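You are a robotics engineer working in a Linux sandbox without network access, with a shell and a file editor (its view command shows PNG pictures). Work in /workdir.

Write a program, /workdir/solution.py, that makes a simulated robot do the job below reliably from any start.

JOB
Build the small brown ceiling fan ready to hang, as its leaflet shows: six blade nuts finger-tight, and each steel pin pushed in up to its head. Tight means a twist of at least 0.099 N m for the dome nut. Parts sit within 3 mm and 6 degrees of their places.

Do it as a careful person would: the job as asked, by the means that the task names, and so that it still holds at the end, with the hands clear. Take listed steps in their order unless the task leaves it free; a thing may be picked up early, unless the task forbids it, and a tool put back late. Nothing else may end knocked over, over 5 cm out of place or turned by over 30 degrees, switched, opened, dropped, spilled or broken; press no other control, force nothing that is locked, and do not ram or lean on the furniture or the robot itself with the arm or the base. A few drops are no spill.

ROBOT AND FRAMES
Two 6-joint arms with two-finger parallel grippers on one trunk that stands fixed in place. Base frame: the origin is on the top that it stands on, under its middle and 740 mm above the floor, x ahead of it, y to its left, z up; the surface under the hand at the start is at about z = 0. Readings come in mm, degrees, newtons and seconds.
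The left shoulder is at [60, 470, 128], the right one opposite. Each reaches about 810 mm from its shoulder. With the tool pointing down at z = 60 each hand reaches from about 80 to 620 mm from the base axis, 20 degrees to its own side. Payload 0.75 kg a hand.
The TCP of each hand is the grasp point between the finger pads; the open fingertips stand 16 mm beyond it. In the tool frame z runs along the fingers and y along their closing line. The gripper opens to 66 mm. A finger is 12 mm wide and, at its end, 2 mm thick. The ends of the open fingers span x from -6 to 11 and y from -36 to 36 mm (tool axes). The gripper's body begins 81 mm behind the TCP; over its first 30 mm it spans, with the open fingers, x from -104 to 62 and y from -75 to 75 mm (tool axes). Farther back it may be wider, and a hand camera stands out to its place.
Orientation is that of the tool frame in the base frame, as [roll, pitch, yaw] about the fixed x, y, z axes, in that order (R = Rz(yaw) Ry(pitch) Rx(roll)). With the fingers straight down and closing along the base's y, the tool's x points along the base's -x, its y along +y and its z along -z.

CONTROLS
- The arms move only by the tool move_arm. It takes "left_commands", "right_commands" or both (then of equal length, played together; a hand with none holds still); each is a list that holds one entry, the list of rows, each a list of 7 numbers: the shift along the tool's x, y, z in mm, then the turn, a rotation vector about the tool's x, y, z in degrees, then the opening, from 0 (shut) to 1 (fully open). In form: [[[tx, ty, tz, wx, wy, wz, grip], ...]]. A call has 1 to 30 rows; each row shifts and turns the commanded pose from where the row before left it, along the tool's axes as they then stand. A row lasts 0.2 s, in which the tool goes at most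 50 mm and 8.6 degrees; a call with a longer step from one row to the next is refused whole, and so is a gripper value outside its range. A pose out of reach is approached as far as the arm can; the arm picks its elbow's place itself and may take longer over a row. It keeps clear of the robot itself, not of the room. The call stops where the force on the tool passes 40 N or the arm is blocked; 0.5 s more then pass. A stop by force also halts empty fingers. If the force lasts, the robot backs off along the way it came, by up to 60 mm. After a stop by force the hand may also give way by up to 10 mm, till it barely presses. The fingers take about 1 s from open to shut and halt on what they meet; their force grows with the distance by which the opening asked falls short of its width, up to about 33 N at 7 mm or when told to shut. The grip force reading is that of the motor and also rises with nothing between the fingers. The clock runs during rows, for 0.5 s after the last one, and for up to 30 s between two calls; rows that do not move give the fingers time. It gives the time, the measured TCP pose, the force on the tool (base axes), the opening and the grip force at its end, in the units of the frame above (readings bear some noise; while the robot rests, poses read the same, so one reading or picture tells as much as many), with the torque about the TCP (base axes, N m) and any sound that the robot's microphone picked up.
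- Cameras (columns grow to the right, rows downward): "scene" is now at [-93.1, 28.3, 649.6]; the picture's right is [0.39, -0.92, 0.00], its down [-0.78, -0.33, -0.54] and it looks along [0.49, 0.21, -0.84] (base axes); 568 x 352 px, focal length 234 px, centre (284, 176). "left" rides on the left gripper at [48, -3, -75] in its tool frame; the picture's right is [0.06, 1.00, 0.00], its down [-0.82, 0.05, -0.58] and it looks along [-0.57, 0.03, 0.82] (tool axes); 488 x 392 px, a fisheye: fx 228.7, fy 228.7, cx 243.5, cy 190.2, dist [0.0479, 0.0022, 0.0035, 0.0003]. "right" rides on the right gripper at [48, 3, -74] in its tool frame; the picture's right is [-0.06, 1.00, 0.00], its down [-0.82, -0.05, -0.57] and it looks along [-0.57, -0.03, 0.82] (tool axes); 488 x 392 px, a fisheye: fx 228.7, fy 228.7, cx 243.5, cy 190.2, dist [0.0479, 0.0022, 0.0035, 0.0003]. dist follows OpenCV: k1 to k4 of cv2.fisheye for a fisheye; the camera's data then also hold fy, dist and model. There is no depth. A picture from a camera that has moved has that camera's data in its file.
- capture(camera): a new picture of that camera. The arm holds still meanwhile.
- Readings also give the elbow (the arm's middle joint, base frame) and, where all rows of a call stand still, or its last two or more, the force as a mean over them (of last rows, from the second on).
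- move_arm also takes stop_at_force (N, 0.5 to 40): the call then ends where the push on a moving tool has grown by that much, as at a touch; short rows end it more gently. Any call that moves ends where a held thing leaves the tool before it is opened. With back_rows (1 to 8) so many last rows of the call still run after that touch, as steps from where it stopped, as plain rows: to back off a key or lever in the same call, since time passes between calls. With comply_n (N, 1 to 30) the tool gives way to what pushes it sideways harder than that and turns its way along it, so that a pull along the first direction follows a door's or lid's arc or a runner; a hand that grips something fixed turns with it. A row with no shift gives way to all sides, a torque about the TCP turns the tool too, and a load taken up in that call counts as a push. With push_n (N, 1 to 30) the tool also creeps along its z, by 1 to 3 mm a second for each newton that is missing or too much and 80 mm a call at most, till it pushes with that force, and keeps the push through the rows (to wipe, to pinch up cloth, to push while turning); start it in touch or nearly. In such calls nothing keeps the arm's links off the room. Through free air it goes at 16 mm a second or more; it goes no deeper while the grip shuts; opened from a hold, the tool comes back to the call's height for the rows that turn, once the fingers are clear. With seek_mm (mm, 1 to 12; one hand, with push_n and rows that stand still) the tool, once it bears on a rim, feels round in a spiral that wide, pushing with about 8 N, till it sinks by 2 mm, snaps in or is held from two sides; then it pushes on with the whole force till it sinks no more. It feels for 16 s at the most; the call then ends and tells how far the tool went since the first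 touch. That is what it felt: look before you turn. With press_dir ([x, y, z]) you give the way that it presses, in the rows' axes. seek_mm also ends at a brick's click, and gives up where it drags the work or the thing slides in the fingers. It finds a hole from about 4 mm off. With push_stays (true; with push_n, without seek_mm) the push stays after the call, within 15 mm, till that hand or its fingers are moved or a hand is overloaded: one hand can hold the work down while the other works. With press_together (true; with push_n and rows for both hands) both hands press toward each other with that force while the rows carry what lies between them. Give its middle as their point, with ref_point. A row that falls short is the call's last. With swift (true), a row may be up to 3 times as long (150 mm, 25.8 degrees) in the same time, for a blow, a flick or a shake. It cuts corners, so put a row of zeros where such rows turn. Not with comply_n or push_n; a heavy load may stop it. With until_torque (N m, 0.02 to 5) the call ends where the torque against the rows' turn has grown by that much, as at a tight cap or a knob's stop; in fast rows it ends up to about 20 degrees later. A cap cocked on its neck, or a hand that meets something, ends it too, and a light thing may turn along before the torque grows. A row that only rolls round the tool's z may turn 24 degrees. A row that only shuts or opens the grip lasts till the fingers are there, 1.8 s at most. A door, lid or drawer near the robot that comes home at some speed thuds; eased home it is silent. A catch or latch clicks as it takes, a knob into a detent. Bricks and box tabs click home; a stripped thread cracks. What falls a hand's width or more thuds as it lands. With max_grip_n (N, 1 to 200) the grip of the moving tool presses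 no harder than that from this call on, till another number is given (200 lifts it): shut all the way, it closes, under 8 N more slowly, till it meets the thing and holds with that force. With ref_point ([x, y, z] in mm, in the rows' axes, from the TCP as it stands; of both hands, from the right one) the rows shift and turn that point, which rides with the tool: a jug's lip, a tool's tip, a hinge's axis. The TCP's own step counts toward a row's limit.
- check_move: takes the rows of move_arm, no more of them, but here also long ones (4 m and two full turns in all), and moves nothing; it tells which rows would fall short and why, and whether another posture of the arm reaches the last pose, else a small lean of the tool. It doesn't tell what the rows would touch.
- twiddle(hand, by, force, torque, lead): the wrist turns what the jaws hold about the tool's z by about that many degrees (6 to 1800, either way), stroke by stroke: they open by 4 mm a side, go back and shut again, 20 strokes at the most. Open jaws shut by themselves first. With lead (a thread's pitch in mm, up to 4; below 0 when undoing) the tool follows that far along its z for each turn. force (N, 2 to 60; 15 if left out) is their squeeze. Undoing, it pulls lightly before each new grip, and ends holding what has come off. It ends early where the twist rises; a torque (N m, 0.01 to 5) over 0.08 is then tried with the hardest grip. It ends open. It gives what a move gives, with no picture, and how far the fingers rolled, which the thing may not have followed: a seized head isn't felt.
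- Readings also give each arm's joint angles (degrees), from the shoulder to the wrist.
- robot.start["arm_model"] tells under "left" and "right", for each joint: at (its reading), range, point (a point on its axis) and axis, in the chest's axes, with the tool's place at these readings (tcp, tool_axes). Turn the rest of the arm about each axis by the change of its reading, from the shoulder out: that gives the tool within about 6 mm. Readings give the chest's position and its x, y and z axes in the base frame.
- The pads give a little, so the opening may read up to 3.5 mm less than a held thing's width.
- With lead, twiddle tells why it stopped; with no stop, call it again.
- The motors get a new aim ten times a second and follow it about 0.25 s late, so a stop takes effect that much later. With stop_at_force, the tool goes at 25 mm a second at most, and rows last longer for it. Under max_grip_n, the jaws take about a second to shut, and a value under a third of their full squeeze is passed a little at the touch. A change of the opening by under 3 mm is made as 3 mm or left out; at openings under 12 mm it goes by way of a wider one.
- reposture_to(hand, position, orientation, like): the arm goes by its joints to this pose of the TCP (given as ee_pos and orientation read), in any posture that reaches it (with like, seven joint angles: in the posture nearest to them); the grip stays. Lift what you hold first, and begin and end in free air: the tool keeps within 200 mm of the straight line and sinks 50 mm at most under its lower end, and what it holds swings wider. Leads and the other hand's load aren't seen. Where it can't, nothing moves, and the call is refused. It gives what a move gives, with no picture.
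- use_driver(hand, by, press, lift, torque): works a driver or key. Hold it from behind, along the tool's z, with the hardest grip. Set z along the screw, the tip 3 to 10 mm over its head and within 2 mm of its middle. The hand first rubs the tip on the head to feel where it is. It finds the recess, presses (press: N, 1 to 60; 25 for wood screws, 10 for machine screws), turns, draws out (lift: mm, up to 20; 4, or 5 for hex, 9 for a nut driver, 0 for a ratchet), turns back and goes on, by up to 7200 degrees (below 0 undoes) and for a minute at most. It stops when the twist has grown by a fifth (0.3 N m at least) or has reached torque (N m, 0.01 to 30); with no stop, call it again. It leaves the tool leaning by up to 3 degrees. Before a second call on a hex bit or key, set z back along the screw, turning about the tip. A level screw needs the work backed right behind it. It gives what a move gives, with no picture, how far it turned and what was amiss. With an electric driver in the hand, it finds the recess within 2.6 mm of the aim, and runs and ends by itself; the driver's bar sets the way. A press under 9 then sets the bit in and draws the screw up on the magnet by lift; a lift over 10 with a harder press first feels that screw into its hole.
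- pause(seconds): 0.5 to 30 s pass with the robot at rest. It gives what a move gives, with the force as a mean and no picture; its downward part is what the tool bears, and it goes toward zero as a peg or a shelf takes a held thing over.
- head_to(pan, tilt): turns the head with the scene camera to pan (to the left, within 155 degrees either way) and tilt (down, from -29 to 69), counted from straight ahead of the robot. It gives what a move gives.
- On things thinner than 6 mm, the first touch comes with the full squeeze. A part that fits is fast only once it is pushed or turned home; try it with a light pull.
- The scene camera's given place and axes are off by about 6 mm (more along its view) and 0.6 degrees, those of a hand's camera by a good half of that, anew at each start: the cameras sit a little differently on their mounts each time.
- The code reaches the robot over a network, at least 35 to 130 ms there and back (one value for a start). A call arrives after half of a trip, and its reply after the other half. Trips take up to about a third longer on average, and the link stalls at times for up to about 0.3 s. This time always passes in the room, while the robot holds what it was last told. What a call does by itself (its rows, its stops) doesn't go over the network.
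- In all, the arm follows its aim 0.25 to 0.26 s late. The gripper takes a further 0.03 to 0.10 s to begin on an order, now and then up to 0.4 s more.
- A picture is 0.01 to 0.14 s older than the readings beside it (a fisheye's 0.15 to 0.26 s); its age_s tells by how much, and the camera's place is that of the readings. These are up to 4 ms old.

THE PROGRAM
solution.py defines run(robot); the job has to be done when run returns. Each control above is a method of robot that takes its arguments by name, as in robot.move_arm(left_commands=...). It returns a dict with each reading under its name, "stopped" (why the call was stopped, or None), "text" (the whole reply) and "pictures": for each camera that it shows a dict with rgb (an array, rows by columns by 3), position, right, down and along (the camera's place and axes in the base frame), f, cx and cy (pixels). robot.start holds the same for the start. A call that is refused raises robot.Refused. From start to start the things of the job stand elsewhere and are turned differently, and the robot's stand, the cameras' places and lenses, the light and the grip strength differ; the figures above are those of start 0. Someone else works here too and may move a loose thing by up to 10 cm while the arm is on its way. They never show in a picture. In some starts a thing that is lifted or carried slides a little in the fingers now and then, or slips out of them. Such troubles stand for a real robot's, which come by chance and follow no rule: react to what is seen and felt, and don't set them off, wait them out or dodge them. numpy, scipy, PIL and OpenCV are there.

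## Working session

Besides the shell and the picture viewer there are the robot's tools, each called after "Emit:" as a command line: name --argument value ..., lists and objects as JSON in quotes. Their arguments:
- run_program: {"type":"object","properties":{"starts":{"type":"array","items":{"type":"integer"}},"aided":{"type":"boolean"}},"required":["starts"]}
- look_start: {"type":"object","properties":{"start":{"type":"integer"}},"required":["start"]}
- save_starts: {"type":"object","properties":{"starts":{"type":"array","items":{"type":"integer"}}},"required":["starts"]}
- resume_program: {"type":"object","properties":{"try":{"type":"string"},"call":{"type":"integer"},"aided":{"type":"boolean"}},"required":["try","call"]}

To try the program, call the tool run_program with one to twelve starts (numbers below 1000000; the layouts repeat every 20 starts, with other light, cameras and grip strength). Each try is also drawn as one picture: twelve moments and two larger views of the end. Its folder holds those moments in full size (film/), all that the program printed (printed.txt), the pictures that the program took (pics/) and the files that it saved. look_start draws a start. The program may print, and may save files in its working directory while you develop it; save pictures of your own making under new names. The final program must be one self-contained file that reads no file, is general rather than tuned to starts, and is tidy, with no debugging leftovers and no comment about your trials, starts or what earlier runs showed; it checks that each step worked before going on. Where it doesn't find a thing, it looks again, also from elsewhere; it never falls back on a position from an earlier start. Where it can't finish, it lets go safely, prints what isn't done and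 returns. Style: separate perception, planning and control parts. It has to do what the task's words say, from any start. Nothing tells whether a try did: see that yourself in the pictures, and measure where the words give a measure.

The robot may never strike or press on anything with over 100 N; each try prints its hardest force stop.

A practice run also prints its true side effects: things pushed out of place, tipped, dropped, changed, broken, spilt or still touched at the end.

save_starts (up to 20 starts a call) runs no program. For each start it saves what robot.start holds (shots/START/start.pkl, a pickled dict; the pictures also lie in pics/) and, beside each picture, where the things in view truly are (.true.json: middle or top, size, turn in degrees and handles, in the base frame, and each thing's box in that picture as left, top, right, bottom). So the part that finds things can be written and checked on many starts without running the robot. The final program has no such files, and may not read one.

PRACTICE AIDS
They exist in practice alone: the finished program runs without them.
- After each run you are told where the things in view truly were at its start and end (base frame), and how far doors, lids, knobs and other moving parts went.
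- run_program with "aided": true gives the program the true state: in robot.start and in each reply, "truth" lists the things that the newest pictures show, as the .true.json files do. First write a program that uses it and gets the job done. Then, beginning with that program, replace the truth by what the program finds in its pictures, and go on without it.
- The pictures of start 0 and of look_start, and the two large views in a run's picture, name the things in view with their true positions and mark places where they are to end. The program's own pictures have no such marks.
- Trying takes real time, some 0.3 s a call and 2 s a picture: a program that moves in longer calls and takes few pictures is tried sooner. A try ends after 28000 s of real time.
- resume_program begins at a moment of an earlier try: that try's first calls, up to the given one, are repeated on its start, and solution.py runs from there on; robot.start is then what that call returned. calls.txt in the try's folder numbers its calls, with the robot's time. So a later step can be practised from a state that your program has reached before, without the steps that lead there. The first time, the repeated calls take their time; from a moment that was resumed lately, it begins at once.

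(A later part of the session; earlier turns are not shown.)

```bash
cd /workdir; cat src/h_control.py src/i_survey.py src/j_handling.py
```

```text
# ======================================================================================
# Control of one arm
# ======================================================================================

class Arm:
    """Moves an arm by its calibrated pose, and takes its pictures.

    Friction holds each joint until its aim is some way ahead of it. The arm keeps that lead in its commands,
    on the side toward which the joint is to go. A joint at rest breaks loose with a jerk, so it is given a short
    run before it has to stop exactly.
    """

    LEAD, RUN, SCATTER = np.array([0.14, 0.58, 0.35, 0.14, 0.18, 0.12]), 0.5, 0.11

    def __init__(self, robot, side):
        self.robot, self.side = robot, side
        self.chain = Chain(robot.start, side)
        picture = robot.start["pictures"][side]
        self.calibration = Calibration(self.chain, inv(read_pose(robot.start, side)) @ given_pose(picture))
        self.planner = Planner(self.calibration)
        self.tint = View(picture, given_pose(picture)).table_colour()
        self.grip, self.hold = 1.0, None
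        self.note(robot.start)
        self.aim = self.q.copy()

    def note(self, reply):
        self.reply = reply
        joints = self.chain.angles(reply[self.side + "_joint angles"])
        self.q = self.chain.solve(read_pose(reply, self.side), joints)
        if self.q is None:
            self.q = joints
        self.width = reply[self.side + "_gripper_width"]

    @property
    def tool(self):
        return self.calibration.tool(self.q)

    def sag(self, q):
        return -0.05 * np.abs(self.chain.loads(q)) * np.eye(6)[1]

    def view_of(self, picture, q, width):
        tool = self.calibration.tool(q)
        view = View(picture, tool @ self.calibration.mount(), self.tint)
        view.mask_fingers(tool, width)
        view.shot = picture, q, width
        return view

    def look(self):
        picture = self.robot.capture(camera=self.side)["pictures"][self.side]
        q = self.chain.solve(given_pose(picture) @ inv(self.calibration.given_mount), self.q)
        if q is not None:
            self.q = q
        return self.view_of(picture, self.q, self.width)

    def send(self, aims, rest=2, **options):
        """Command the aims in turn, one row each; tells whether the arm was stopped on the way."""
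        rows, ends, last = [], [], self.chain.tool(self.aim)
        for aim in list(aims) + [aims[-1] if len(aims) else self.aim] * rest:
            goal = self.chain.tool(aim)
            step = difference(last, goal)
            n = int(max(np.linalg.norm(step[:3]) / 48, np.linalg.norm(step[3:]) / 8.4)) + 1
            parts = [blend(last, goal, k / n) for k in range(n + 1)]
            rows += [[*map(float, difference(a, b)), float(self.grip)] for a, b in zip(parts, parts[1:])]
            ends += [aim] * n
            last = goal
        for k in range(0, len(rows), 30):
            self.note(self.robot.move_arm(**{self.side + "_commands": [rows[k:k + 30]]}, **options))
            self.aim = ends[k:k + 30][-1]
            if self.reply["stopped"] or any("out of reach" in key for key in self.reply):
                self.aim = self.q.copy()
                return True
        return False

    def follow(self, path, rest=1, touching=False, **options):
        """Go through postures. Unless the hand may be touching something, a stop is a trouble."""
        path = np.vstack([self.q, path])
        spans = np.ptp(path, axis=0)
        due, sides, aims = path[0], np.zeros(6), []
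        for q in path[1:]:
            moving = (np.abs(q - due) > 0.02) & (spans > 0.12)
            sides = np.where(moving, np.sign(q - due), sides)
            if not aims:
                aims.append(due + sides * self.LEAD + self.sag(due))
            due = np.where(moving, q, due)
            aims.append(due + sides * self.LEAD + self.sag(due))
        stopped = self.send(aims, rest, **options)
        if stopped and not touching:
            raise Trouble(f"the {self.side} arm was stopped: {self.reply['stopped'] or 'out of reach'}")
        if not touching:
            trust = np.where(np.abs(self.q - due) < 1.5, 0.6 * (spans > 0.4) + 0.4 * (spans.max() > 8), 0)
            self.aim = self.aim + trust * (sides != 0) * (self.q - due)
        return stopped

    def travel(self, route):
        for a, b in zip(route, route[1:]):
            tools = [self.chain.tool(q) for q in np.linspace(a, b, 9)]
            steps = np.array([difference(A, B) for A, B in zip(tools, tools[1:])])
            rows = 8 * max(np.linalg.norm(steps[:, :3], axis=1).max() / 40,
                           np.linalg.norm(steps[:, 3:], axis=1).max() / 7.8)
            self.follow([a + (b - a) * s for s in eased(rows)], rest=1 if b is route[-1] else 0)

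    def postures(self, goal, step):
        start, q, path = self.tool, self.q, []
        for s in eased(max(distance(start, goal) / step, np.linalg.norm(difference(start, goal)[3:]) / 4)):
            q = self.calibration.solve(blend(start, goal, s), q)
            if q is None:
                raise Trouble("a pose is out of reach")
            path.append(q)
        return path

    def line(self, goal, step=12.0, **options):
        return self.follow(self.postures(goal, step), **options)

    def settle(self, goal, point, away, within=0.5, tries=4):
        """Bring a point that rides with the tool to its place, always from the side away. Along that it may miss."""
        weights = np.diag([1, 1, 1, 0.8, 0.8, 0.5])
        weights[:3, :3] -= 0.7 * np.outer(unit(away), unit(away))

        def miss(q):
            T = self.calibration.tool(q)
            return weights @ np.r_[apply(goal, point) - apply(T, point), rotvec(goal[:3, :3] @ T[:3, :3].T)]

        for k in range(tries):
            error = miss(self.q)
            if np.linalg.norm(error[:3]) < within * (1 + 0.15 * k) and np.linalg.norm(error[3:]) < 0.4 + within:
                break
            J = np.array([(error - miss(self.q + step)) / 0.01 for step in 0.01 * np.eye(6)]).T
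            step = self.cheapest_step(J, error)
            outward = unit(away) @ J[:3]
            sides = np.where(np.abs(outward) > 0.3, -np.sign(outward), np.sign(step))
            start = np.where((step != 0) & (step * sides < self.RUN), step - sides * self.RUN, 0)
            self.follow([self.q + start, self.q + start, self.q + step][0 if start.any() else 2:])
        return np.linalg.norm(miss(self.q)[:3])

    def cheapest_step(self, J, error):
        """The joints' step against an error. A joint stays put if its friction would add more error than it saves."""
        best = (np.inf, None)
        for chosen in list(itertools.product((False, True), repeat=6))[1:]:
            k, step = np.array(chosen), np.zeros(6)
            step[k] = np.linalg.solve(J[:, k].T @ J[:, k] + 0.01 * np.eye(k.sum()), J[:, k].T @ error)
            cost = ((error - J @ step) ** 2).sum() + ((J[:, k] * self.SCATTER) ** 2).sum()
            best = min(best, (cost, step), key=lambda pair: pair[0])
        return best[1]

    def relax(self):
        """Stop pressing: aim at where the arm is."""
        self.send([self.q + self.sag(self.q)], rest=0)

    def roll(self, angle, width=None, rate=24.0, rest=0, nudge=(0, 0, 0), **options):
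        """Turn the last joint alone, after setting the fingers and shifting the aim. Tells whether it was stopped."""
        rows, tool = [], self.chain.tool(self.aim)
        if width is not None:
            self.grip = width / FULL_OPENING
            rows.append([0.0] * 6 + [self.grip])
        if np.any(nudge):
            rows.append([*map(float, tool[:3, :3].T @ nudge), 0.0, 0.0, 0.0, self.grip])
        n = int(np.ceil(abs(angle) / rate))
        rows += [[0.0] * 5 + [float(angle / n), self.grip]] * n + [[0.0] * 6 + [self.grip]] * rest
        self.note(self.robot.move_arm(**{self.side + "_commands": [rows]}, **options))
        self.aim = self.chain.solve(moved(tool, nudge), self.aim) + angle * np.eye(6)[5]
        if self.reply["stopped"]:
            self.aim = self.q.copy()
        return bool(self.reply["stopped"])

    def open_to(self, width, **options):
        self.grip = float(np.clip(width / FULL_OPENING, 0, 1))
        self.send([], rest=1, **options)
        return self.width


def eased(rows):
    """Fractions of a way, one for each row, that start and end gently."""
    n = int(np.ceil(rows))
    speeds = np.ones(max(n, 1)) if n < 4 else np.r_[0.35, 0.7, np.ones(n - 2), 0.65, 0.3]
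    return np.cumsum(speeds) / speeds.sum()


# ======================================================================================
# The job: first getting to know the table and the arms
# ======================================================================================

def ranked(yaw, lean, yaws=range(-180, 180, 20), leans=(0, 15, 30, 45)):
    """Tool attitudes in the order of their nearness to the wanted one."""
    return sorted(itertools.product(yaws, leans), key=lambda a: abs(wrap(a[0] - yaw)) + 2.5 * abs(a[1] - lean))


class Workshop:
    """The two arms and what they know of the table."""

    def __init__(self, robot):
        self.robot = robot
        self.left, self.right = Arm(robot, "left"), Arm(robot, "right")
        self.room = Room([arm.chain.shoulder for arm in (self.left, self.right)])
        self.motor = None

    def move(self, arm, q, extra=()):
        """Take an arm to a posture along a free route."""
        obstacles = self.room.obstacles([arm.hold and arm.hold.thing], extra)
        width = arm.width if arm.hold else max(arm.width, arm.grip * FULL_OPENING)
        arm.travel(arm.planner.route(arm.q, q, obstacles, width, arm.hold and arm.hold.skin))

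    def look_at(self, arm, target, reach, attitudes, extra=()):
        """A picture of a place from the first attitude that can be had, or None."""
        obstacles = self.room.obstacles(extra=extra)
        for further in (0, 50, -50, 110):
            for q in arm.planner.vantages(target, reach + further, attitudes, obstacles, arm.width):
                self.move(arm, q, extra=extra)
                return arm.look()
        return None

    def find_fingers(self, arm):
        pictures = [self.robot.start["pictures"][arm.side]]
        for _ in range(3):
            found = fit_fingers(pictures[-1:], arm.calibration.given_mount, arm.tint)
            if found.support > 0.8:
                arm.calibration.see_fingers(found)
                arm.calibration.update()
                return
            arm.open_to(FULL_OPENING)
            arm.line(arm.tool @ turn(z=25))
            pictures.append(arm.look().shot[0])

    def sight_landmark(self, arm, view, kind, blockers=None):
        """Improve an arm's calibration by a picture of its landmark."""
        calibration, q = arm.calibration, view.shot[1]
        found = fit(kind.mesh, [(calibration.landmark(), 2 * calibration.doubt(q))], [view], blockers, keep=3)
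        if found.support > 0.55 and found.count > 120:
            calibration.sightings.append(calibration.sighting(q, view.T, found))
            calibration.update()

    def overview(self):
        """Find the motor and the boards behind the parts with the head's camera."""
        picture = self.robot.start["pictures"]["scene"]
        for pan in (10, 35, -15, None):
            view = View(picture, given_pose(picture))
            found = detect(MOTOR, [view], [], 1)
            if found:
                self.motor = Thing(MOTOR, level(found[0].T))
                self.motor.fitted = self.motor.firm = True
                self.room.things.append(self.motor)
                return view
            if pan is not None:
                self.robot.head_to(pan=pan, tilt=55)
                picture = self.robot.capture(camera="scene")["pictures"]["scene"]
        raise Trouble("the motor is not to be seen")

    def survey(self):
        arm, room, scene = self.left, self.room, self.overview()
        unknown = [(lump, shift(-20)) for lump, _ in find_backdrop(scene)]
        unknown.append((Lump(brick((130, 560), (-400, 540), (0, 75)), 200), np.eye(4)))
        unknown += [(Lump(drum((45, -20), (45, 215)), 100), found.T) for found in detect(ROD, [scene], [self.motor], 2)]
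        self.find_fingers(arm)
        arm.calibration.anchor = self.motor.T
        views, target = [], self.motor.T[:3, 3] + 65 * EZ
        for yaw, lean, reach in ((-40, 0, 300), (80, 0, 260), (20, 30, 290), (0, 45, 300), (-60, 30, 230),
                                 (-100, 45, 290), (-140, 15, 260), (-180, 0, 240)):
            views.append(self.look_at(arm, target, reach, ranked(yaw, lean), unknown))
            if views[-1]:
                self.sight_landmark(arm, views[-1], MOTOR)
        if len(arm.calibration.sightings) < 5:
            raise Trouble("the hand's camera does not make out the motor")
        for x, y, yaw, lean in ((330, -110, -80, 30), (480, 140, -20, 15), (470, 370, 0, 15), (280, 380, -20, 0)):
            views.append(self.look_at(arm, (x, y, 0), 310, ranked(yaw, lean), unknown))
        views = [arm.view_of(*view.shot) for view in views if view]
        self.motor.T = drilled(arm.calibration.landmark(), SPINDLE_BORES, views, (0, 120, 240))
        room.boards = find_backdrop(scene)
        for kind, count in KIT.items():
            self.admit(kind, detect(kind, views, room.things, count, fixtures=room.fixtures + room.boards))
        for rod in room.loose(ROD):
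            rod.T = drilled(rod.T, ROD_BORES, views, range(0, 180, 2))
        whole = sum((t.kind.mesh.at(t.T) for t in room.things if t.kind.paint == BROWN), Mesh())
        error = fit(whole, [(np.eye(4), spread([6, 6, 12, 1, 1, 1], scene.T, np.eye(4)))], [scene])
        scene.T = inv(error.T) @ scene.T
        room.boards = find_backdrop(scene)
        return views

    def admit(self, kind, results):
        things = [Thing(kind, found.T) for found in results]
        self.room.things += things
        self.room.holders += [found.holder for found in results if found.holder]
        return things


# ======================================================================================
# Control: taking, carrying and leaving parts under the eye of the hand's camera
# ======================================================================================

class Hold:
    """A part in the fingers: its pose in the tool's axes, now and at first, and the opening that it makes."""

    def __init__(self, thing, grasp, T, width):
        self.thing, self.grasp, self.T, self.first, self.width = thing, grasp, T, T, width

    @property
    def skin(self):
        return apply(self.T, self.thing.kind.skin)


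def fit_near_or_far(mesh, T, near, far, view, blockers=None):
    """A fit within the near covariance, unless one within the far covariance is clearly better."""
    found = fit(mesh, [(T, near)], [view], blockers)
    if found.support < 0.85:
        other = fit(mesh, [(T, far)], [view], blockers, keep=3)
        if other.score > found.score + 0.07:
            return other
    return found


class Handling(Workshop):
    """Moves parts about."""

    def go_to(self, arm, tool):
        q = arm.planner.posture(tool)
        if q is None:
            raise Trouble("a pose is out of reach")
        self.move(arm, q)

    def see_loose(self, thing, view):
        """Fit a resting part near where it is thought to be."""
        guesses = [on_table(thing.T, 2.5, 0.1 if not thing.kind.period and tilt_of(thing.T) < 5 else 4)]
        return fit(thing.kind.mesh, guesses, [view], blockers_of(self.room.others(thing)))

    def see_held(self, arm, view):
        hold, tool = arm.hold, arm.tool
        guess, pads = tool @ hold.first, tool @ shift(4, 0, 8)
        near, far = (spread(s, pads, guess) for s in ([0.8, 0.6, 0.6, 1, 2.5, 1.5], [3, 0.8, 4, 2, 7, 2.5]))
        found = fit_near_or_far(hold.thing.kind.mesh, guess, near, far, view)
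        if found.support > 0.45:
            hold.T = inv(tool) @ found.T
        hold.thing.T = tool @ hold.T
        return found

    def see_fan(self, view):
        """Follow the fan over the table. Gives the motor's pose as it seems here, with the arm's own errors."""
        firm, motor = [t for t in self.room.things if t.firm], self.motor.T
        error = spread([0.5] * 3 + [0.15] * 3, view.T, motor)
        near, far = (error + spread([s, s, 0, 0, 0, s]) for s in (1.2, 5))
        mesh = sum((t.kind.mesh.at(inv(motor) @ t.T) for t in firm), Mesh())
        found = fit_near_or_far(mesh, motor, near, far, view, blockers_of(self.room.others(*firm)))
        if found.support < 0.45 or found.count < 30:
            return motor
        change = level(found.T) @ inv(motor)
        for thing in self.room.things:
            if thing.fitted:
                thing.T = change @ thing.T
        return found.T

    def see_fitted(self, thing, view, sigmas, pivot=np.eye(4)):
        """Fit a part of the fan that has play about a pivot in its own frame."""
        C = spread(sigmas, thing.T @ pivot, thing.T) + spread([0.4] * 3 + [0.1] * 3, view.T, thing.T)
        return fit(thing.kind.mesh, [(thing.T, C)], [view], blockers_of(self.room.others(thing)))

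    def take(self, arm, thing, stance):
        grasp = stance.grasp
        turning = inv(thing.T) @ stance.T
        arm.grip = grasp.opening / FULL_OPENING
        self.go_to(arm, stance.tool @ shift(z=-APPROACH))
        found = self.see_loose(thing, arm.look())
        thing.T = found.T
        tool = thing.T @ turning @ grasp.T
        arm.line(tool @ shift(z=-4), 9)
        arm.settle(tool @ shift(z=-4), (0, 0, 12), -tool[:3, 2], 0.6)
        arm.line(arm.tool @ shift(z=difference(arm.tool, tool)[2]), 3, touching=True)
        thing.T = thing.T @ turning
        width = arm.open_to(0, max_grip_n=200)
        seen = inv(arm.tool) @ thing.T
        arm.hold = Hold(thing, grasp, moved(seen, -EY * apply(seen, grasp.point)[1]), width)
        arm.line(moved(arm.tool, stance.way), 8)
        self.see_held(arm, arm.look())

    def align(self, arm, seat, offset, reference=None):
        """Hold the part at an offset from its seat, as pictures show the two. Gives the seat's pose."""
        self.go_to(arm, moved(self.motor.T @ seat, offset) @ inv(arm.hold.T))
        for _ in range(3):
            view = arm.look()
            self.see_held(arm, view)
            goal = (reference or self.see_fan)(view) @ seat
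            step = difference(arm.tool, moved(goal, offset) @ inv(arm.hold.T))
            if np.linalg.norm(step[:3]) < 8 and np.linalg.norm(step[3:]) < 4:
                break
            arm.line(nudged(arm.tool, step))
        return goal

    @staticmethod
    def poise(arm, goal, way, point, within=0.5):
        """Stop the held part short of its place by that way, with a point of it exactly in line."""
        tool = moved(goal, way) @ inv(arm.hold.T)
        arm.line(moved(tool, 6 * unit(way)), 9, rest=0)
        arm.line(tool, 4)
        return arm.settle(tool, apply(arm.hold.T, point), way, within)

    @staticmethod
    def advance(arm, goal, way, short, step=3.0, **options):
        """Go straight on against a way till the held part is that short of its place. Gives the distance left."""
        def left():
            return ((arm.tool @ arm.hold.T)[:3, 3] - goal[:3, 3]) @ unit(way)
        arm.line(moved(arm.tool, unit(way) * (short - left())), step, touching=True, **options)
        return left()

    @staticmethod
    def let_go(arm):
        hold, arm.hold = arm.hold, None
        hold.thing.T = arm.tool @ hold.T
        arm.relax()
        arm.open_to(hold.grasp.opening)
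        arm.line(arm.tool @ shift(z=-APPROACH), 8)
```

```bash
cd /workdir; cat dev/harness.py dev/x1.py dev/x_nut.py dev/dbg.py tools/build.sh tools/dbg.sh
```

```text
# ---------------- development harness (not part of the final program) ----------------
import pickle as _pk, time as _tm, os as _os, traceback as _tb
np.set_printoptions(precision=2, suppress=True, linewidth=200)
_G = globals()
import builtins as _bi
_LOG = [None]
def print(*a, **k):
    k.pop('flush', None)
    _bi.print(*a, **k, file=_LOG[0], flush=True)
class _P(_pk.Pickler):
    def persistent_id(s, o):
        if isinstance(o, Kind): return ('g', [k for k, v in _G.items() if v is o][0])
        if isinstance(o, type) and _G.get(o.__name__) is o and o.__module__ == Kind.__module__: return ('g', o.__name__)
        if isinstance(o, (Recorder, Replayer)): return ('robot', 0)
        if isinstance(o, Lump):
            for k, v in RESTS.items():
                for i, r in enumerate(v):
                    if r[2] is o: return ('lump', k.name, i)
    def reducer_override(s, o):
        if not isinstance(o, type) and type(o).__module__ == Kind.__module__ and _G.get(type(o).__name__) is type(o):
            d = dict(o.__dict__)
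            if isinstance(o, View): d['maps'] = {}
            return object.__new__, (type(o),), d
        return NotImplemented
def _load(f, robot):
    class U(_pk.Unpickler):
        def persistent_load(s, p):
            if p[0] == 'lump': return [v for k, v in RESTS.items() if k.name == p[1]][0][p[2]][2]
            return robot if p[0] == 'robot' else _G[p[1]]
    return U(open(f, 'rb')).load()
def _strip(r):
    r = dict(r)
    if r.get('pictures'): r['pictures'] = {c: {k: v for k, v in p.items() if k != 'rgb'} for c, p in r['pictures'].items()}
    return r
class Recorder:
    live = True
    def __init__(s, robot, n=0):
        s.r, s.start, s.Refused, s.n, s.log, s.wall = robot, robot.start, robot.Refused, n, {}, {}
        s.log['start'] = robot.start; s.truth = robot.start.get('truth'); s.t = 0
    def __getattr__(s, name):
        def call(**k):
            t = _tm.time()
            try: r = getattr(s.r, name)(**k)
            except s.Refused as e:
                print('REFUSED', name, e); raise
            s.n += 1; s.log[s.n] = (name, k, _strip(r)); s.wall[name] = s.wall.get(name, 0) + _tm.time() - t
            s.truth = r.get('truth', s.truth); s.t = r.get('t', s.t)
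            extra = [l for l in r.get('text', '').split('\n') if not l.startswith(('t:', 'left_', 'right_', 'chest', 'head pan', 'truth', 'left joints allow', 'right joints allow'))]
            if extra and name != 'capture': print('   #%d %s:' % (s.n, name), ' | '.join(extra)[:600])
            return r
        return call
    def save(s): _pk.dump(s.log, open('log.pkl', 'wb'))
class Replayer:
    live = False
    class Refused(Exception): pass
    def __init__(s, folder, n=0):
        s.f, s.n, s.log = folder, n, _pk.load(open(folder + '/log.pkl', 'rb')); s.start = s.log['start']; s.truth = None; s.t = 0; s.wall = {}
    def reply(s, n):
        r = dict(s.log[n][2])
        if r.get('pictures'):
            import glob
            caps = [k for k in s.log if k != 'start' and s.log[k][2].get('pictures')]
            files = [f for f in sorted(glob.glob(s.f + '/pics/*.png'), key=lambda f: int(f.split('/')[-1].split('_')[0])) if '/000_' not in f]
            f = files[len(files) - len(caps) + caps.index(n)]
            r['pictures'] = {c: {**p, 'rgb': cv2.imread(f)[..., ::-1].copy()} for c, p in r['pictures'].items()}
        return r
    def __getattr__(s, name):
        def call(**k):
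            if s.n + 1 not in s.log or s.log[s.n + 1][0] != name: raise EOFError('replay diverges at %d: %s' % (s.n + 1, name))
            s.n += 1; r = s.reply(s.n); s.truth = r.get('truth', s.truth); s.t = r.get('t', s.t)
            return r
        return call
    def save(s): pass
def checkpoint(job, name):
    R = job.robot
    print('== %s  call %d  t %.0f  cpu %.0f  wall' % (name, R.n, R.t, _tm.process_time()), {k: round(v) for k, v in R.wall.items()}, flush=True)
    if R.live: _P(open('ck_%03d.pkl' % R.n, 'wb')).dump(job); R.save()
    _sheets(R)
_fit0, _SHOTS, _ROBOT, TRACE = fit, [], [None], [True]
def fit(mesh, guesses, views, blockers=None, keep=2):
    import sys
    r = _fit0(mesh, guesses, views, blockers, keep)
    who = sys._getframe(1).f_code.co_name
    if who == 'fit_near_or_far': who = sys._getframe(2).f_code.co_name + ('+far' if keep == 3 else '')
    if TRACE[0] and len(views) == 1 and hasattr(views[0], 'shot') and who not in ('detect', 'sight_landmark'):
        v, n = views[0], _ROBOT[0].n if _ROBOT[0] else 0
        g = guesses[0][0]; tool = v.T @ inv(_MOUNT[0]); p = tool @ shift(0, 0, 12)
        d = difference(p, r.T @ inv(g) @ p)
        text = '%s s%.2f n%d c%.2f' % (who, r.support, r.count, r.contrast)
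        print('   #%d %s  moved(tool axes) %s' % (n, text, d))
        if not _SHOTS or _SHOTS[-1][0] is not v.rgb: _SHOTS.append([v.rgb, n, [], []])
        o = Outline(v, mesh, r.T, np.zeros((0, 3, 3)) if blockers is None else blockers, 1500)
        _SHOTS[-1][2].append(v.project(apply(r.T, o.local))); _SHOTS[-1][3].append(text)
    return r
_MOUNT = [pose((48, -3, -75), Rotation.from_matrix(np.array([[0.06, 1, 0], [-0.82, 0.05, -0.58], [-0.57, 0.03, 0.82]]).T).as_matrix())]
def _sheets(R, out='.'):
    while _SHOTS:
        part = _SHOTS[:12]; del _SHOTS[:12]; M = np.zeros((520 * -(-len(part) // 4), 2000, 3), np.uint8)
        for k, (rgb, n, pts, texts) in enumerate(part):
            s = 1.9; A = np.array([[-s, 0, 250 + s * 243], [0, -s, 260 + s * 125]])
            im = cv2.warpAffine(rgb[..., ::-1].copy(), A, (500, 520), flags=cv2.INTER_CUBIC)
            for j, (P, t) in enumerate(zip(pts, texts)):
                col = [(0, 255, 0), (255, 255, 0), (255, 0, 255), (0, 0, 255)][j % 4]
                for p in P @ A[:, :2].T + A[:, 2]: cv2.circle(im, tuple(p.round().astype(int)), 0, col, -1)
                cv2.putText(im, '#%d %s' % (n, t), (3, 14 + 15 * j), 0, .45, col)
            M[k // 4 * 520:k // 4 * 520 + 520, k % 4 * 500:k % 4 * 500 + 500] = im
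        cv2.imwrite('%s/dbg_%03d.jpg' % (out, part[0][1]), M, [1, 92])
def truth(job, name=None, low=-99):
    T = job.robot.truth or []
    for t in T:
        if (name is None or name in t['name']) and (t['centre'][2] > low): print('     truth', t['name'], t['centre'], 'yaw', t['yaw'], 'tilt', t['tilt'])
def state(arm, text=''):
    r = arm.reply; s = arm.side
    print('   @%d %s tool %s width %.1f gripF %.1f F %s Tq %s lag %s' % (_ROBOT[0].n, text, arm.tool[:3, 3], arm.width, r[s + '_grip_force'], r[s + '_wrist_force'], r[s + '_torque'], arm.aim - arm.q))
_settle0 = Arm.settle
def _settle(self, *a, **k):
    n = _ROBOT[0].n if _ROBOT[0] else 0; r = _settle0(self, *a, **k)
    if _ROBOT[0]: print('   settle %d calls -> %.2f' % (_ROBOT[0].n - n, r))
    return r
Arm.settle = _settle
RESUME = None
def run(robot):
    R = _ROBOT[0] = Recorder(robot, RESUME[1] if RESUME else 0); _LOG[0] = open('log.txt', 'w')
    try:
        job = None
        if RESUME: job = _load('/workdir/runs/%s/ck_%03d.pkl' % RESUME, R); job.__class__ = _G.get('Job', Handling)
        experiment(R, job)
    except Exception: print(_tb.format_exc()); _bi.print(_tb.format_exc()[-300:])
    finally: _sheets(R); R.save(); print('calls', R.n, 't', R.t, 'cpu', round(_tm.process_time()), {k: round(v) for k, v in R.wall.items()})
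RESUME=('019_start2',24)
def patch(job):
    for t in job.room.things: t.firm=t.kind is MOTOR
    for rod in job.room.loose(ROD): rod.T=drilled(rod.T,ROD_BORES,job.views,range(0,180,2))
    del job.views
def fetch(job,kind,seat,period,way,which=0):
    arm=job.left; t=job.room.loose(kind)[which]
    a,b=plan_transfer(arm.planner,kind,Place(t.T,kind.period if kind not in (PIN,REEL) else 0),[Place(job.motor.T@seat,period,way)],job.room.obstacles([t]),arm.q)
    print('plan',kind.name,'lean',angle_between(a.tool[:3,2],-EZ),'heading',heading(a.tool[:3,2]),heading(b.tool[:3,2]),'point',a.grasp.point,'costs',a.cost,b.cost)
    seat=inv(job.motor.T)@b.T
    job.take(arm,t,a); state(arm,'taken'); print('in hand',difference(inv(a.grasp.T),arm.hold.T))
    return t,seat
def experiment(R, job):
    patch(job); arm=job.left
    rod,seat=fetch(job,ROD,shift(z=COLLAR),180,50*EZ); truth(job,'rod')
    checkpoint(job,'rod taken')
    goal=job.align(arm,seat,50*EZ); truth(job,'rod'); print(rod.middle,heading(rod.T[:3,0]))
    job.poise(arm,goal,32*EZ,(0,0,0)); v=arm.look(); job.see_held(arm,v); job.see_fan(v); truth(job,'rod'); truth(job,'motor'); print(rod.middle,job.motor.T[:3,3])
    checkpoint(job,'rod poised')
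    print(job.advance(arm,goal,EZ,21)); state(arm)
    print(job.advance(arm,goal,EZ,-0.5,4)); state(arm); job.see_held(arm,arm.look()); truth(job,'rod'); truth(job,'motor')
    job.let_go(arm); rod.fitted=True; rod.T=job.motor.T@seat
    v=arm.look(); job.see_fan(v); f=job.see_fitted(rod,v,[.2,.2,.3,.7,.7,6],shift(z=14)); truth(job,'rod'); truth(job,'motor'); print(difference(job.motor.T@seat,f.T))
    checkpoint(job,'rod on')
    pin,seat=fetch(job,PIN,shift(0,14,125)@turn(x=90),0,55*EY); truth(job,'pin')
    checkpoint(job,'pin taken')
    goal=job.align(arm,seat,55*EY); truth(job,'pin',50); print(pin.middle)
    job.poise(arm,goal,42*EY,(0,0,38)); v=arm.look(); job.see_held(arm,v); job.see_fan(v);  f=job.see_fitted(rod,v,[.2,.2,.3,.7,.7,6],shift(z=14)); truth(job,'pin',50); print(pin.middle,difference(job.motor.T@shift(z=110),f.T))
    checkpoint(job,'pin poised')
    for short in (32,26,18,10,4,0):
        print(short,job.advance(arm,goal,EY,short)); state(arm); v=arm.look(); job.see_held(arm,v); job.see_fan(v); truth(job,None,80)
        checkpoint(job,'pin %d'%short)
RESUME = ('017_start0', 123)
def roll(arm, angle, rate=24.0, first=None, **options):
    rows = [] if first is None else [[0,0,0,0,0,0,first]]
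    if first is not None: arm.grip = first
    n = int(np.ceil(abs(angle)/rate))
    rows += [[0,0,0,0,0,float(angle/n),arm.grip]]*n
    arm.note(arm.robot.move_arm(left_commands=[rows], **options))
    if arm.reply['stopped']: arm.aim = arm.q.copy()
    else: arm.aim = arm.aim + angle*np.eye(6)[5]
def show(job):
    arm=job.left; v=arm.look()
    for t in job.robot.truth:
        if ('nut' in t['name'] and t['centre'][2]>50) or 'motor' in t['name'] or ('blade' in t['name'] and t['centre'][2]>50): print('       ',t['name'],t['centre'],t['yaw'],t['tilt'])



def experiment(R, job):
    arm=job.left
    for k in range(22):
        a=8.0 if k==0 else 2.0
        arm.note(R.move_arm(left_commands=[[[0,0,0,0,0,a/2,0]]*2+[[0]*7]*4])); arm.aim=arm.aim+a*np.eye(6)[5]; state(arm,'step %.1f'%arm.q[5])
        if k%2: show(job)
import sys,pickle,time,glob,json,os;sys.path[:0]=['/workdir/dev']
exec(compile(''.join(open(f).read() for f in sorted(glob.glob('/workdir/src/*.py'))),'/workdir/dev/sol.py','exec'))
open('/workdir/dev/sol.py','w').write(''.join(open(f).read() for f in sorted(glob.glob('/workdir/src/*.py'))))
np.set_printoptions(precision=2,suppress=True,linewidth=200)
NOB=np.zeros((0,3,3))
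def draw(view,items=(),s=2,size=None,centre=None,mask=False,text=''):
    H,W=view.rgb.shape[:2];g=-1 if view.dist is not None else 1
    m=view.size/2 if centre is None else view.project(np.array(centre,float));w,h=(W,H) if size is None else (size,size)
    A=np.array([[g*s,0,s*w/2-g*s*m[0]],[0,g*s,s*h/2-g*s*m[1]]],float);src=view.rgb[...,::-1].copy()
    if mask: src[cv2.morphologyEx(view.free,cv2.MORPH_GRADIENT,np.ones((2,2)))>0]=(255,0,255)
    im=cv2.warpAffine(src,A,(int(w*s),int(h*s)),flags=cv2.INTER_CUBIC)
    for it in items:
        o=Outline(view,it[0],it[1],it[3] if len(it)>3 else NOB,2000)
        for p in view.project(apply(it[1],o.local))@A[:,:2].T+A[:,2]: cv2.circle(im,tuple(p.round().astype(int)),0,it[2] if len(it)>2 else (0,255,0),-1)
    cv2.putText(im,str(text),(3,14),0,.45,(0,255,255));return im
def sheet(ims,cols,out='/workdir/view/a.png'):
    h=max(i.shape[0] for i in ims);w=max(i.shape[1] for i in ims);M=np.zeros((h*-(-len(ims)//cols),w*cols,3),np.uint8)
    for k,i in enumerate(ims): M[k//cols*h:k//cols*h+i.shape[0],k%cols*w:k%cols*w+i.shape[1]]=i
    cv2.imwrite(out,M)
def start(s): return pickle.load(open(f'/workdir/shots/{s}/start.pkl','rb'))
def readpose(r,side): return pose(r[side+'_ee_pos'],Rotation.from_euler('xyz',r[side+'_orientation'],degrees=True).as_matrix())
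exec(open('/workdir/dev/harness.py').read())
def ck(run,n=None):
    f=glob.glob(f'/workdir/runs/{run}*')[0] if '_' not in run else f'/workdir/runs/{run}'
    p=sorted(glob.glob(f+'/ck_*.pkl'),key=lambda p:int(p.split('_')[-1][:-4]))[-1] if n is None else f+'/ck_%03d.pkl'%n
    return _load(p,Replayer(f,int(p.split('_')[-1][:-4])))
#!/bin/bash
# build.sh [extra files]: concatenates src/*.py (+extras) into solution.py ; also dev/sol.py without extras
cd /workdir; cat src/*.py > dev/sol.py; cat src/*.py "$@" > solution.py
#!/bin/bash
# dbg.sh run : repack all dbg tiles of a run to view/a.png (optional first call, count)
python - "$@" <<'P'
import sys,glob,cv2,numpy as np
d=glob.glob('/workdir/runs/%s*'%sys.argv[1])[0]; skip=int(sys.argv[2]) if len(sys.argv)>2 else 0; n=int(sys.argv[3]) if len(sys.argv)>3 else 12
T=[]
for f in sorted(glob.glob(d+'/dbg_*.jpg'),key=lambda f:int(f.split('_')[-1][:-4])):
    M=cv2.imread(f)
    T+=[t for r in range(0,M.shape[0],520) for c in range(0,2000,500) for t in [M[r:r+520,c:c+500]] if t.mean()>2]
print(len(T),'tiles'); T=T[skip:][:n]; M=np.zeros((520*-(-len(T)//4),500*min(4,len(T)),3),np.uint8)
for k,t in enumerate(T): M[k//4*520:k//4*520+520,k%4*500:k%4*500+500]=t
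cv2.imwrite('/workdir/view/a.png',M)
P
```

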